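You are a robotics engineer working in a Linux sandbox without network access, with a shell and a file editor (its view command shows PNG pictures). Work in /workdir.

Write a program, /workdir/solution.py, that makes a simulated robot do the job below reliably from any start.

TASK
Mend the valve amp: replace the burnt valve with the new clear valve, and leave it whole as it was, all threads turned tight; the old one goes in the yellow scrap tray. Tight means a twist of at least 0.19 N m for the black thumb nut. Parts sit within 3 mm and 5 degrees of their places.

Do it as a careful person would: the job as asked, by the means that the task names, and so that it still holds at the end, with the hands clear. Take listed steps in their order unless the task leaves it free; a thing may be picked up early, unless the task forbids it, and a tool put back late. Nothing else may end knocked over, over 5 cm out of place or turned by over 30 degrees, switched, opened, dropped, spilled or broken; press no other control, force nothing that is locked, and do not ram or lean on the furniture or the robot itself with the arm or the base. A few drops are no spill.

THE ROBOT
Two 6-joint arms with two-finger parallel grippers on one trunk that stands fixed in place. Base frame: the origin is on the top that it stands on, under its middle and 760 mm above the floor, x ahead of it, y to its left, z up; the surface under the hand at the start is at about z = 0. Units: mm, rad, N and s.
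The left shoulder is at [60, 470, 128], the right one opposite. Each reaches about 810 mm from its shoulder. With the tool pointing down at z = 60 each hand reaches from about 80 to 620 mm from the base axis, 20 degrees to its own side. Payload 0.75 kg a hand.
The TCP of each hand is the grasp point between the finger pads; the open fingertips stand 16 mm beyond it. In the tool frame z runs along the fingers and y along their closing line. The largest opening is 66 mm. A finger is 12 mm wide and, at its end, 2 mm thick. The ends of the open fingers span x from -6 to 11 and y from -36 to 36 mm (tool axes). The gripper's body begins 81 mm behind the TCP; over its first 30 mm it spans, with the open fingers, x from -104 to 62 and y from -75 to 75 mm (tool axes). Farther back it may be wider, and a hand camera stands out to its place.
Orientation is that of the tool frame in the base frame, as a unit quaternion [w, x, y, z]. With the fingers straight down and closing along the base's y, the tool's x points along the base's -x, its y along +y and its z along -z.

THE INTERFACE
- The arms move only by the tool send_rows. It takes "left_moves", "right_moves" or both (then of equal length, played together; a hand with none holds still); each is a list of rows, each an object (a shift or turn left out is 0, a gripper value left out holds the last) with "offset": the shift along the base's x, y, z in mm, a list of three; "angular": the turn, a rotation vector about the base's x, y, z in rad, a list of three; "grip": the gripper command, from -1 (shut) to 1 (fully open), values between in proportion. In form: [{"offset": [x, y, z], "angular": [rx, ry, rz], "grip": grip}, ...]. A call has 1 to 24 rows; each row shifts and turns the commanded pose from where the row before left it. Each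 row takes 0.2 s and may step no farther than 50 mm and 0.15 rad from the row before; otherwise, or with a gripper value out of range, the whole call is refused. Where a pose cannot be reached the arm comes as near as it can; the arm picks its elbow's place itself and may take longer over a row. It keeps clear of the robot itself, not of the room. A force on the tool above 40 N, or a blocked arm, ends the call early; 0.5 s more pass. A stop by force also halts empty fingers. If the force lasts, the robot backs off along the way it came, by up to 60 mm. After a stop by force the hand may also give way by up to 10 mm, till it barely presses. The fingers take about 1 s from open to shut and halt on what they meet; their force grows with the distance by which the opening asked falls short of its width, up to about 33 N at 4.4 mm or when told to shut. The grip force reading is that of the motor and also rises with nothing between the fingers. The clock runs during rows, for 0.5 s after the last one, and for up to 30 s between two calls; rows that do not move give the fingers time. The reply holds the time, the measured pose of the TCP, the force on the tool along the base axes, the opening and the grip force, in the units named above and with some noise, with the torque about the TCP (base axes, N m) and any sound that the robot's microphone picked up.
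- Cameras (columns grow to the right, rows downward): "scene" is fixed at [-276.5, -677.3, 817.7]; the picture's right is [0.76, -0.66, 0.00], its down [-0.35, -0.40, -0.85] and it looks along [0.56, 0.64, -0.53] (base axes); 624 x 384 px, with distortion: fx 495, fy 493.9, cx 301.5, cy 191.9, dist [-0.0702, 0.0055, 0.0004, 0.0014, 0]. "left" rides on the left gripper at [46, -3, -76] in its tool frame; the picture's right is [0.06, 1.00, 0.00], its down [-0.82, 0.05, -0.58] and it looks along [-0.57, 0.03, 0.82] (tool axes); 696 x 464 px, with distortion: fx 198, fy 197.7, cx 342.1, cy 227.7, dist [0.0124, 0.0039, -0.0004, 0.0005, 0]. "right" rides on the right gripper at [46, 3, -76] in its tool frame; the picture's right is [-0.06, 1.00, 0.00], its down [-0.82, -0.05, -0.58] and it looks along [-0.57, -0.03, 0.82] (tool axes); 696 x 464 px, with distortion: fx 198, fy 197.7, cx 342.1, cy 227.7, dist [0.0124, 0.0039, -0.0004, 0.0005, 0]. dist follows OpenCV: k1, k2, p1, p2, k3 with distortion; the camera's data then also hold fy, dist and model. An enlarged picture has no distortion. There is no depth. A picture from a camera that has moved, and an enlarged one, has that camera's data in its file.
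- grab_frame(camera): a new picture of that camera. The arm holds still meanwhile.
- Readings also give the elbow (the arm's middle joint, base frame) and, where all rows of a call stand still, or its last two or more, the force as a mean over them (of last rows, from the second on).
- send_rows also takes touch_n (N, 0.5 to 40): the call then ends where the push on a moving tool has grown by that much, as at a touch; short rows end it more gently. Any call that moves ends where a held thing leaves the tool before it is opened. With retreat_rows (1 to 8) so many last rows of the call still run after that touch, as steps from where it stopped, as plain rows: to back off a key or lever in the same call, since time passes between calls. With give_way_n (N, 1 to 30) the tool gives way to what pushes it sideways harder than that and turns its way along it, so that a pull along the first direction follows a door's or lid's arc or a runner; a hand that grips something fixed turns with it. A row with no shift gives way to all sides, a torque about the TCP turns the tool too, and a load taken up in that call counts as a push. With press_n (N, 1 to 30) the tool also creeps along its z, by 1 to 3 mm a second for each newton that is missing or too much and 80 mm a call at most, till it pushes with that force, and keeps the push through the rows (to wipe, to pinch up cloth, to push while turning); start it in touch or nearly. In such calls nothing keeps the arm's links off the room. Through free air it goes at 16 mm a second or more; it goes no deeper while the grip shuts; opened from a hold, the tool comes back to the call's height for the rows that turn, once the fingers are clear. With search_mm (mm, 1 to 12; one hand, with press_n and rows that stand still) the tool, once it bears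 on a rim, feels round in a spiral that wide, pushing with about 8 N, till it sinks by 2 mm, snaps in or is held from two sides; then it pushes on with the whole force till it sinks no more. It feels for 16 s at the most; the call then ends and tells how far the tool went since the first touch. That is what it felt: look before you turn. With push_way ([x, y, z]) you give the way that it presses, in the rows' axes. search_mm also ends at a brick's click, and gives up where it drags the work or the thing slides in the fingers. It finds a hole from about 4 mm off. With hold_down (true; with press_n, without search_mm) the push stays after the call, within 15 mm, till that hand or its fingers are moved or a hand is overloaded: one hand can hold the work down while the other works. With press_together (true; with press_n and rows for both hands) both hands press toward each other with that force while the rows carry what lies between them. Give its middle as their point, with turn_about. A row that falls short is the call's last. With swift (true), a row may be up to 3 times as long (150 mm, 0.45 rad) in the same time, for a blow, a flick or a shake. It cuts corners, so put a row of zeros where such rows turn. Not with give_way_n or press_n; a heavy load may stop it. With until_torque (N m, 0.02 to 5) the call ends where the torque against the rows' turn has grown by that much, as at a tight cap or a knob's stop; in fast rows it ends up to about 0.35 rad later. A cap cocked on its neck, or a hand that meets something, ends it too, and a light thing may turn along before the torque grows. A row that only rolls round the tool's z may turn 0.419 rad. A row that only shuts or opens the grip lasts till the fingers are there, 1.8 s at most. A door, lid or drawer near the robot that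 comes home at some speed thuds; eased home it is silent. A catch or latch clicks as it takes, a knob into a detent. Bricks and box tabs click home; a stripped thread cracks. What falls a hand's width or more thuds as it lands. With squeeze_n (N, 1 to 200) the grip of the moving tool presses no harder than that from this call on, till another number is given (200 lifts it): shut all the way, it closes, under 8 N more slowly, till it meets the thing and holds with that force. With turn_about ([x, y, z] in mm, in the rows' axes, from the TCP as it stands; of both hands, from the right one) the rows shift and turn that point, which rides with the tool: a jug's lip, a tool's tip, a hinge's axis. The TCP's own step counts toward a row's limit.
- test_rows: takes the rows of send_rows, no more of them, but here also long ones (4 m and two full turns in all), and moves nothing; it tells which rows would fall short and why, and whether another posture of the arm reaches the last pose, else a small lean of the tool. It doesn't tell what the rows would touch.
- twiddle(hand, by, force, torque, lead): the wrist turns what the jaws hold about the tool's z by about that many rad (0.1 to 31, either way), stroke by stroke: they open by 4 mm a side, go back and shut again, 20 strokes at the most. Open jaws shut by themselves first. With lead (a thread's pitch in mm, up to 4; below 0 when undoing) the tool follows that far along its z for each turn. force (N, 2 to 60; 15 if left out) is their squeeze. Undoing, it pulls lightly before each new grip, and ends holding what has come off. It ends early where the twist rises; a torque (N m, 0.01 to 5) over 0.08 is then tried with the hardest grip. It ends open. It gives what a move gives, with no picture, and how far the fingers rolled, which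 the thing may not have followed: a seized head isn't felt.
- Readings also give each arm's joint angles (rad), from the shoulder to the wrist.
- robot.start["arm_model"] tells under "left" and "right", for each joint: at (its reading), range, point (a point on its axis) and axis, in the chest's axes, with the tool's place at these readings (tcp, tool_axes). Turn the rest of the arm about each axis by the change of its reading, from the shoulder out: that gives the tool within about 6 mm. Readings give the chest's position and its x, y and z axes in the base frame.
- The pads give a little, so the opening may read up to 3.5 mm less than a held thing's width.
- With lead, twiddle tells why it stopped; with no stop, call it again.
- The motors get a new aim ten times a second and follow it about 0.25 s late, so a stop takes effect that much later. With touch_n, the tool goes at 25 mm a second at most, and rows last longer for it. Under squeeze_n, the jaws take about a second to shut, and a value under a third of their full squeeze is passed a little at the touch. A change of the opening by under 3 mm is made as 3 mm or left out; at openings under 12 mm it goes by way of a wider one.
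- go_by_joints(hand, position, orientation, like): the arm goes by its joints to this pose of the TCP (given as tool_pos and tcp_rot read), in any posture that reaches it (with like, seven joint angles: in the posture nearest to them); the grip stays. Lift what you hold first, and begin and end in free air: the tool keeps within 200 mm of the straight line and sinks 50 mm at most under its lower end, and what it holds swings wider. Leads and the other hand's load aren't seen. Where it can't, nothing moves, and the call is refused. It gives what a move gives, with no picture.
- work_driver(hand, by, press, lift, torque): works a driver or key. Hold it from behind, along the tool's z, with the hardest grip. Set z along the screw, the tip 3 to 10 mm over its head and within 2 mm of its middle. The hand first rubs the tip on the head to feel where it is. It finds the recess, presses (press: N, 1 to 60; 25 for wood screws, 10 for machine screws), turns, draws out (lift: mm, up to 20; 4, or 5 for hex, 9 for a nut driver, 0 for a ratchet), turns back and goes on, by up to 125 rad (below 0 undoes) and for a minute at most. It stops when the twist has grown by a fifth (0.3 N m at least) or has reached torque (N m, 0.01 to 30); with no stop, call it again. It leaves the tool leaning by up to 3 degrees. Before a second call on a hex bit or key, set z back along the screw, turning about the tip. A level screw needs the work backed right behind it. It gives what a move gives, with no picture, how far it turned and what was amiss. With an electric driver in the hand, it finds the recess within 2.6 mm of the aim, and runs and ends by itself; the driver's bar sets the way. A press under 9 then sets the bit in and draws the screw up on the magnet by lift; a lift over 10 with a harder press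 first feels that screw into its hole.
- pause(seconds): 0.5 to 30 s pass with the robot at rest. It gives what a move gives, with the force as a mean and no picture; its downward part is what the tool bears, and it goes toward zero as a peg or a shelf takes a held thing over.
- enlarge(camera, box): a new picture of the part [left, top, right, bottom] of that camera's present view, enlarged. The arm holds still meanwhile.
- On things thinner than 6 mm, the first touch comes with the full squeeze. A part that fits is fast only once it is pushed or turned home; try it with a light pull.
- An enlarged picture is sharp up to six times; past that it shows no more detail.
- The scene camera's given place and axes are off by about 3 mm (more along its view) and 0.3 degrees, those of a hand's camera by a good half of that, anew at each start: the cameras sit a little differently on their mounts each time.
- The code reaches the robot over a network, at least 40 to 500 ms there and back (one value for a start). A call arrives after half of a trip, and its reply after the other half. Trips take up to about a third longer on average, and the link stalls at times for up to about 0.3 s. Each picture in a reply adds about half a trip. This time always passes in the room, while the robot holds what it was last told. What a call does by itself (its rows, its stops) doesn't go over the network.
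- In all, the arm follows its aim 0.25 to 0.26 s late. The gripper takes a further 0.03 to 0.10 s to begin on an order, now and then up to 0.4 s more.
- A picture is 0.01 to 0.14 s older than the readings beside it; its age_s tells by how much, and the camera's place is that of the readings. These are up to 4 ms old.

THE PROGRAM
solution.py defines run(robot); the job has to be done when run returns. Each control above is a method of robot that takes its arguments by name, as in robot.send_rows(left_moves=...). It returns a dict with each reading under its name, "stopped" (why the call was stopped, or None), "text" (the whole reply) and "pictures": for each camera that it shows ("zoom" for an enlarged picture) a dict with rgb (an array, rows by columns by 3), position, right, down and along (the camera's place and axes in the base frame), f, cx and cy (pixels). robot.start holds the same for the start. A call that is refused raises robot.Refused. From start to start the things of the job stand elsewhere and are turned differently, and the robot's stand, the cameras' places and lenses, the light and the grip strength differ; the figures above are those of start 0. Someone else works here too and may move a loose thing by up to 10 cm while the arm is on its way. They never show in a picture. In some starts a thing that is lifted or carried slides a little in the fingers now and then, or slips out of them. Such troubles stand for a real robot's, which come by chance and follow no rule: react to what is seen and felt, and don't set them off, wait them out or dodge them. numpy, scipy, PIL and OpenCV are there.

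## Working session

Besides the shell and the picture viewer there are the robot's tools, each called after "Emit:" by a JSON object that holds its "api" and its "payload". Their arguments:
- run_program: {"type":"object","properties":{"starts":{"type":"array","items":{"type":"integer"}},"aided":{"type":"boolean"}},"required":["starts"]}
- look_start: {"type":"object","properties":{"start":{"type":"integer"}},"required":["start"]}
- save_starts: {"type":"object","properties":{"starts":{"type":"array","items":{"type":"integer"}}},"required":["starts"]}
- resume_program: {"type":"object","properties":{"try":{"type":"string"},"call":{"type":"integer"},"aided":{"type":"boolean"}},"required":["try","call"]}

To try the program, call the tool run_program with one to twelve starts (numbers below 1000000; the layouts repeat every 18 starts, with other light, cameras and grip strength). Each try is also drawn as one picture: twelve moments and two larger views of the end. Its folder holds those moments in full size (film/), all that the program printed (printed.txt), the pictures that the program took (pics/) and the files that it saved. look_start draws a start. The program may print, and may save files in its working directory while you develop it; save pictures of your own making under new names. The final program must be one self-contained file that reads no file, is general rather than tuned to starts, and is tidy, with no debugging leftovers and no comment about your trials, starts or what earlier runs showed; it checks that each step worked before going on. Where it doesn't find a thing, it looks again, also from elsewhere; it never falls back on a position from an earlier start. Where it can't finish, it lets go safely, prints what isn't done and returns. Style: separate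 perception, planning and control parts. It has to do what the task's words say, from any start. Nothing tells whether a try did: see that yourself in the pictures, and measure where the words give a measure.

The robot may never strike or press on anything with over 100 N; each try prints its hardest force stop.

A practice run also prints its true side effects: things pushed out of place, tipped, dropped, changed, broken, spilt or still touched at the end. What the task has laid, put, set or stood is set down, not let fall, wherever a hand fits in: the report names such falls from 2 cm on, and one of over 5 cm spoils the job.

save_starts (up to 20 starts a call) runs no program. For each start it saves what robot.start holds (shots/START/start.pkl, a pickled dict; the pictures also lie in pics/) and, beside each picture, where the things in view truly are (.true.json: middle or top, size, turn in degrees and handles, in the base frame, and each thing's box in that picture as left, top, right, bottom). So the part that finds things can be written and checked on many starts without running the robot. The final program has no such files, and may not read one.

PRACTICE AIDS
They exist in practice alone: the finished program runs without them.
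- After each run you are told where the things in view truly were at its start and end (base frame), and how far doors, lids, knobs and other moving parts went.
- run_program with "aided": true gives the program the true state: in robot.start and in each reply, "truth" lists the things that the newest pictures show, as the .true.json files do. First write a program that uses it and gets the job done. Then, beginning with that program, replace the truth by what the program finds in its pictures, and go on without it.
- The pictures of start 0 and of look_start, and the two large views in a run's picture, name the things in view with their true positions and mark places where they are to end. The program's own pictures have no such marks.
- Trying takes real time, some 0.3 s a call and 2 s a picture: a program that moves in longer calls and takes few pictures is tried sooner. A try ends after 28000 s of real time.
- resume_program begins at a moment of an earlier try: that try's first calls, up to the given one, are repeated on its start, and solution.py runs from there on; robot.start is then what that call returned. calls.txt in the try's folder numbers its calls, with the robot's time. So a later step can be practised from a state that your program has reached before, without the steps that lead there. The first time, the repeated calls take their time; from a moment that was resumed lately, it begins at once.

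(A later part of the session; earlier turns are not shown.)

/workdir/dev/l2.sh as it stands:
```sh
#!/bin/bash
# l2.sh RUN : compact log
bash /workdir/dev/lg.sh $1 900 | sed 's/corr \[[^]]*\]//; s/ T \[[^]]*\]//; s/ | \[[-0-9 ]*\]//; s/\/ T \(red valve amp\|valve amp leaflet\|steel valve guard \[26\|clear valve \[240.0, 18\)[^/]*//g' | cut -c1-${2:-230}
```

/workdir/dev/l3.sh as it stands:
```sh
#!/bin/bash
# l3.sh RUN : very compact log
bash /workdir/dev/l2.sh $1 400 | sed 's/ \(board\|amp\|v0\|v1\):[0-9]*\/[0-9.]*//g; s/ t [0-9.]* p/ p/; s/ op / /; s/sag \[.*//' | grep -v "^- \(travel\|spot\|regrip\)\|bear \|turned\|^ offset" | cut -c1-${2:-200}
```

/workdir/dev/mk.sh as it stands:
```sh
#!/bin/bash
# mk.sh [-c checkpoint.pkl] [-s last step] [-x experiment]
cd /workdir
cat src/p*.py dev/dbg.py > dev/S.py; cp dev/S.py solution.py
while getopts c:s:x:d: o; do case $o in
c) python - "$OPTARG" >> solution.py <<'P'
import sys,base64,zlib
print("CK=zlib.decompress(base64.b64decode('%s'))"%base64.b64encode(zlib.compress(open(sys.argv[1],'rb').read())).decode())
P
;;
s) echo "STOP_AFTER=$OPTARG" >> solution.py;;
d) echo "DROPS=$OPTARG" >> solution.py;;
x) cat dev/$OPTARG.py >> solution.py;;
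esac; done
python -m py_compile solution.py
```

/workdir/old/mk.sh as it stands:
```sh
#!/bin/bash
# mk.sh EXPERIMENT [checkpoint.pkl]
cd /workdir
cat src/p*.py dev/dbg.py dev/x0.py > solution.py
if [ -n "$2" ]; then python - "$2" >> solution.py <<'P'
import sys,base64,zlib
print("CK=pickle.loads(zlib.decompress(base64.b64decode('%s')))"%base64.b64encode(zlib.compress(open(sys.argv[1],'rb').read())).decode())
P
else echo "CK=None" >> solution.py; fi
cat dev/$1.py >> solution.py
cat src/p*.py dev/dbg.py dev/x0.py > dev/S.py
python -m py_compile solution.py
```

Emit:
{"api": "resume_program", "payload": {"try": "057_start105", "call": 319, "aided": true}}

```text
start 105: the program ran to its end; ended at 454 s after 29 calls; force stops 0; side effects: amp valve burnt was dropped, not set down; picture: runs/062_start105/film.png
truly, at the start (base frame, mm): red valve amp middle [258.0, 150.0, 88.0], turned -90.0 degrees; steel valve guard middle [240.0, 150.0, 146.0], turned -90.0 degrees; clear valve middle [240.0, 186.0, 103.0], turned -90.0 degrees; clear valve middle [220.0, -35.0, 54.0], turned -90.0 degrees; black thumb nut middle [240.0, 242.0, 158.0], turned -90.0 degrees; black thumb nut middle [240.0, 58.0, 158.0], turned -90.0 degrees; burnt valve middle [240.0, 114.0, 103.0], turned -90.0 degrees; amp scrap top [309.0, -82.0, 15.0], turned -90.0 degrees; valve amp leaflet middle [464.0, 356.0, 133.0], turned -90.0 degrees; music box lid middle [268.0, -630.0, 80.0], turned to -0.0 degrees (shut 0.0, open 100.0); coffee mill crank middle [490.0, -383.0, 101.0], turned to 0.0 degrees (shut 0.0, open 360.0); coffee bean jar middle [470.0, -470.0, 50.0], turned -90.0 degrees; soda stand head middle [530.0, 70.0, 385.0], slid to 0.0 (shut 0.0, open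 150.0); music box crank middle [280.0, -657.0, 40.0], turned to 0.0 degrees (shut 0.0, open 360.0); music box middle [270.0, -630.0, 38.0], turned -90.0 degrees; soda siphon stand gas button middle [530.0, 70.0, 411.0], slid to -0.0 (shut 0.0, open 6.0)
truly, at the end (base frame, mm): red valve amp middle [258.0, 150.0, 88.0], turned -90.0 degrees; steel valve guard middle [264.0, 340.0, 18.0], turned 0.0 degrees; clear valve middle [240.0, 186.0, 103.0], turned -90.0 degrees; clear valve middle [220.0, -35.0, 54.0], turned -90.0 degrees; black thumb nut middle [244.0, 421.0, 17.0], turned -111.0 degrees; black thumb nut middle [232.0, 291.0, 17.0], turned 81.0 degrees; burnt valve middle [309.0, -75.0, 30.0], turned -138.0 degrees; amp scrap top [308.0, -79.0, 15.0], turned -90.0 degrees; yellow scrap tray middle [308.0, -79.0, 22.0], turned -90.0 degrees; soda bottle middle [520.0, -60.0, 98.0], turned 90.0 degrees; repair work board middle [265.0, 150.0, 13.0], turned -90.0 degrees; coffee pot middle [270.0, -263.0, 45.0], turned 90.0 degrees; music box lid middle [268.0, -630.0, 80.0], turned to -0.0 degrees (shut 0.0, open 100.0); coffee mill crank middle [490.0, -383.0, 101.0], turned to 0.0 degrees (shut 0.0, open 360.0); coffee mill middle [503.0, -290.0, 118.0], turned -90.0 degrees; coffee bean jar middle [470.0, -470.0, 50.0], turned -90.0 degrees
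truly, parts that move: music box lid turns from 0 (shut) to 100 (open) degrees: -0 at the start, -0 to -0 on the way, -0 at the end; coffee mill crank turns from 0 (shut) to 360 (open) degrees: 0 at the start, 0 to 0 on the way, 0 at the end; soda stand head slides from 0 (shut) to 150 (open) mm: 0 at the start, 0 to 0 on the way, 0 at the end; music box crank turns from 0 (shut) to 360 (open) degrees: 0 at the start, 0 to 0 on the way, 0 at the end; soda siphon stand gas button slides from 0 (shut) to 6 (open) mm: -0 at the start, -0 to -0 on the way, -0 at the end
```

```bash
cd /workdir && bash dev/mk.sh -c runs/057_start107/ck242.pkl -s 5 && echo ok
```

```text
ok
```

Emit:
{"api": "resume_program", "payload": {"try": "057_start107", "call": 242, "aided": true}}

```text
start 107: the program ran to its end; ended at 461 s after 18 calls; force stops 0; side effects: amp valve burnt was dropped, not set down; picture: runs/063_start107/film.png
truly, at the start (base frame, mm): red valve amp middle [258.0, 150.0, 88.0], turned -90.0 degrees; steel valve guard middle [240.0, 150.0, 146.0], turned -90.0 degrees; clear valve middle [240.0, 186.0, 103.0], turned -90.0 degrees; clear valve middle [220.0, -35.0, 54.0], turned -90.0 degrees; black thumb nut middle [240.0, 242.0, 158.0], turned -90.0 degrees; black thumb nut middle [240.0, 58.0, 158.0], turned -90.0 degrees; burnt valve middle [240.0, 114.0, 103.0], turned -90.0 degrees; amp scrap top [309.0, -82.0, 15.0], turned -90.0 degrees; music box lid middle [268.0, -630.0, 80.0], turned to -0.0 degrees (shut 0.0, open 100.0); valve amp leaflet middle [464.0, 356.0, 133.0], turned -90.0 degrees; coffee mill crank middle [490.0, -383.0, 101.0], turned to 0.0 degrees (shut 0.0, open 360.0); coffee bean jar middle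 [470.0, -470.0, 50.0], turned -90.0 degrees; music box crank middle [280.0, -657.0, 40.0], turned to 0.0 degrees (shut 0.0, open 360.0); music box middle [270.0, -630.0, 38.0], turned -90.0 degrees; coffee pot middle [270.0, -263.0, 45.0], turned 90.0 degrees; tea glass middle [450.0, -620.0, 43.0], turned 90.0 degrees
truly, at the end (base frame, mm): red valve amp middle [258.0, 150.0, 88.0], turned -90.0 degrees; steel valve guard middle [265.0, 339.0, 18.0], turned 0.0 degrees; clear valve middle [240.0, 186.0, 103.0], turned -90.0 degrees; clear valve middle [220.0, -35.0, 54.0], turned -90.0 degrees; black thumb nut middle [275.0, 420.0, 17.0], turned -111.0 degrees; black thumb nut middle [235.0, 421.0, 17.0], turned -102.0 degrees; burnt valve middle [335.0, -72.0, 40.0], turned -31.0 degrees; amp scrap top [311.0, -81.0, 15.0], turned -91.0 degrees; music box lid middle [268.0, -630.0, 80.0], turned to -0.0 degrees (shut 0.0, open 100.0); yellow scrap tray middle [311.0, -81.0, 22.0], turned -91.0 degrees; soda stand head middle [530.0, 70.0, 385.0], slid to 0.0 (shut 0.0, open 150.0); coffee mill crank middle [490.0, -383.0, 101.0], turned to 0.0 degrees (shut 0.0, open 360.0); soda siphon stand gas button middle [530.0, 70.0, 411.0], slid to -0.0 (shut 0.0, open 6.0); repair work board middle [265.0, 150.0, 13.0], turned -90.0 degrees; coffee bean jar middle [470.0, -470.0, 50.0], turned -90.0 degrees; music box crank middle [280.0, -657.0, 40.0], turned to 0.0 degrees (shut 0.0, open 360.0)
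truly, parts that move: music box lid turns from 0 (shut) to 100 (open) degrees: -0 at the start, -0 to -0 on the way, -0 at the end; coffee mill crank turns from 0 (shut) to 360 (open) degrees: 0 at the start, 0 to 0 on the way, 0 at the end; music box crank turns from 0 (shut) to 360 (open) degrees: 0 at the start, 0 to 0 on the way, 0 at the end; soda stand head slides from 0 (shut) to 150 (open) mm: 0 at the start, 0 to 0 on the way, 0 at the end; soda siphon stand gas button slides from 0 (shut) to 6 (open) mm: -0 at the start, -0 to -0 on the way, -0 at the end
```

```bash
cd /workdir && bash dev/l3.sh 063_start107 200 | tail -8; bash dev/l3.sh 062_start105 200 | tail -22; cat src/p*.py > solution.py; python dev/lint.py; rm -rf bak/src_v8; cp -r src bak/src_v8
```

```text
#256 8r [159.9 45.4 2.0] 0.00 p [250.4 17.9 289.1] J6 1.185 F [-2.0 8.2 -5.0] 65.7 0.0
#257 look guard:159/0.96 nut0:34/0.97 nut1:29/1.00 new:22/0.68 | hand [-15.1 -130.3 277.8 0.3 -15.2 0.3] 
 not shown burnt 100/0.05
 patches burnt ['[244 13 28]', '[327 -62 28]', '[359 -67 28]', '[267 -37 28]']
 not shown burnt 70/0.23
 confirm True [322.5 -63.3 33.4 104.8 -0.6 144.0] mid [349.4 -64.0 42.1] / T clear valve [220.0, -35.0, 54.0] -90.0 0 / T burnt valve [335.0, -72.0, 40.0] -31.0 70
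== STEP 6 plug in the new valve call 260
cpu 27.46440926
#332 2r [-2.3 -0.5 -2.5] 0.00 p [275.9 -56.1 51.2] J6 -0.096 F [6.1 -7.7 -0.6] 46.0 0.1
#333 2r [0.6 -1.1 4.9] 0.00 p [275.9 -56.0 53.9] J6 -0.089 F [1.0 -2.0 -1.7] 46.0 0.0
 settled [-0.2 0.3 -0.9 0.1 0.1 -0.3] beside 0.35 
#334 1r [0.0 0.0 0.0] 0.00 g0 squeeze_n=200 p [275.3 -55.3 53.9] J6 -0.087 F [-0.3 -1.1 0.1] 27.3 32.9
- lift
#335 5r [0.0 -0.7 19.5] 0.00 p [276.3 -56.8 72.3] J6 -0.072 F [-1.5 1.2 -2.8] 27.3 33.0
#336 2r [-0.2 -0.4 23.6] -0.00 p [276.0 -57.3 93.2] J6 -0.054 F [1.0 -1.0 -2.8] 27.3 33.1
#337 look burnt:69/0.65 new:92/0.65 | hand [13.3 -199.5 79.9 -6.7 18.9 -69.9]  | held [17.6 -235.0 58.2 -48.1 -58.9 -65.4] grip [9.2 3.4 40.6 -23.8 65.9 20.0] / T burnt valve [276.0, -59.0, 78.0] -171
#338 14r [18.1 -0.6 104.0] 0.18 p [297.6 -63.7 202.7] J6 0.084 F [4.1 -9.1 1.5] 27.3 32.1
#339 look burnt:70/0.71 new:11/0.64 | hand [35.8 -206.5 186.6 -18.3 -8.0 -66.1]  | held [51.9 -243.6 176.8 -38.4 -89.6 -66.4] grip [9.2 3.5 40.4 -23.9 66.0 20.0] / T burnt valve [306.0, -68.0, 187.0] 
 tray True [44.0 -224.3 0.1 -0.0 -0.0 85.5]
#340 14r [0.5 -12.7 -138.9] 0.28 p [297.9 -72.3 80.5] J6 0.471 F [0.3 -1.7 1.2] 27.3 33.7
#341 look burnt:70/0.67 new:8/1.00 | hand [37.2 -214.5 64.4 -14.9 -13.0 -49.4]  | held [63.4 -245.4 54.5 -24.0 -91.7 -54.1] grip [9.2 3.5 40.4 -23.9 66.0 20.0] / T burnt valve [311.0, -74.0, 65.0] -13
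#342 4r [-0.9 -0.7 -28.6] -0.00 p [296.6 -72.6 52.0] J6 0.478 F [0.3 -0.8 0.9] 27.3 32.5
#343 5r [1.4 -3.1 -4.0] 0.00 p [297.1 -73.0 45.4] J6 0.494 F [-2.5 6.9 2.2] 27.3 33.7
- release
#345 1r [0.0 0.0 0.0] 0.00 g46 p [296.3 -72.9 46.1] J6 0.494 F [-1.4 3.0 -0.2] 46.4 0.0
#346 8r [-1.2 0.2 70.6] -0.00 p [296.0 -74.1 105.9] J6 0.463 F [-0.6 -0.6 -4.0] 46.4 0.0
#347 look burnt:56/0.73 | hand [35.0 -216.5 90.1 -15.1 -12.4 -49.2] 
#348 look burnt:163/0.83 | hand [34.9 -216.6 90.0 -15.1 -12.3 -49.2] 
== STEP 6 plug in the new valve call 348
cpu 7.569304914
2034 lines; long: []
```

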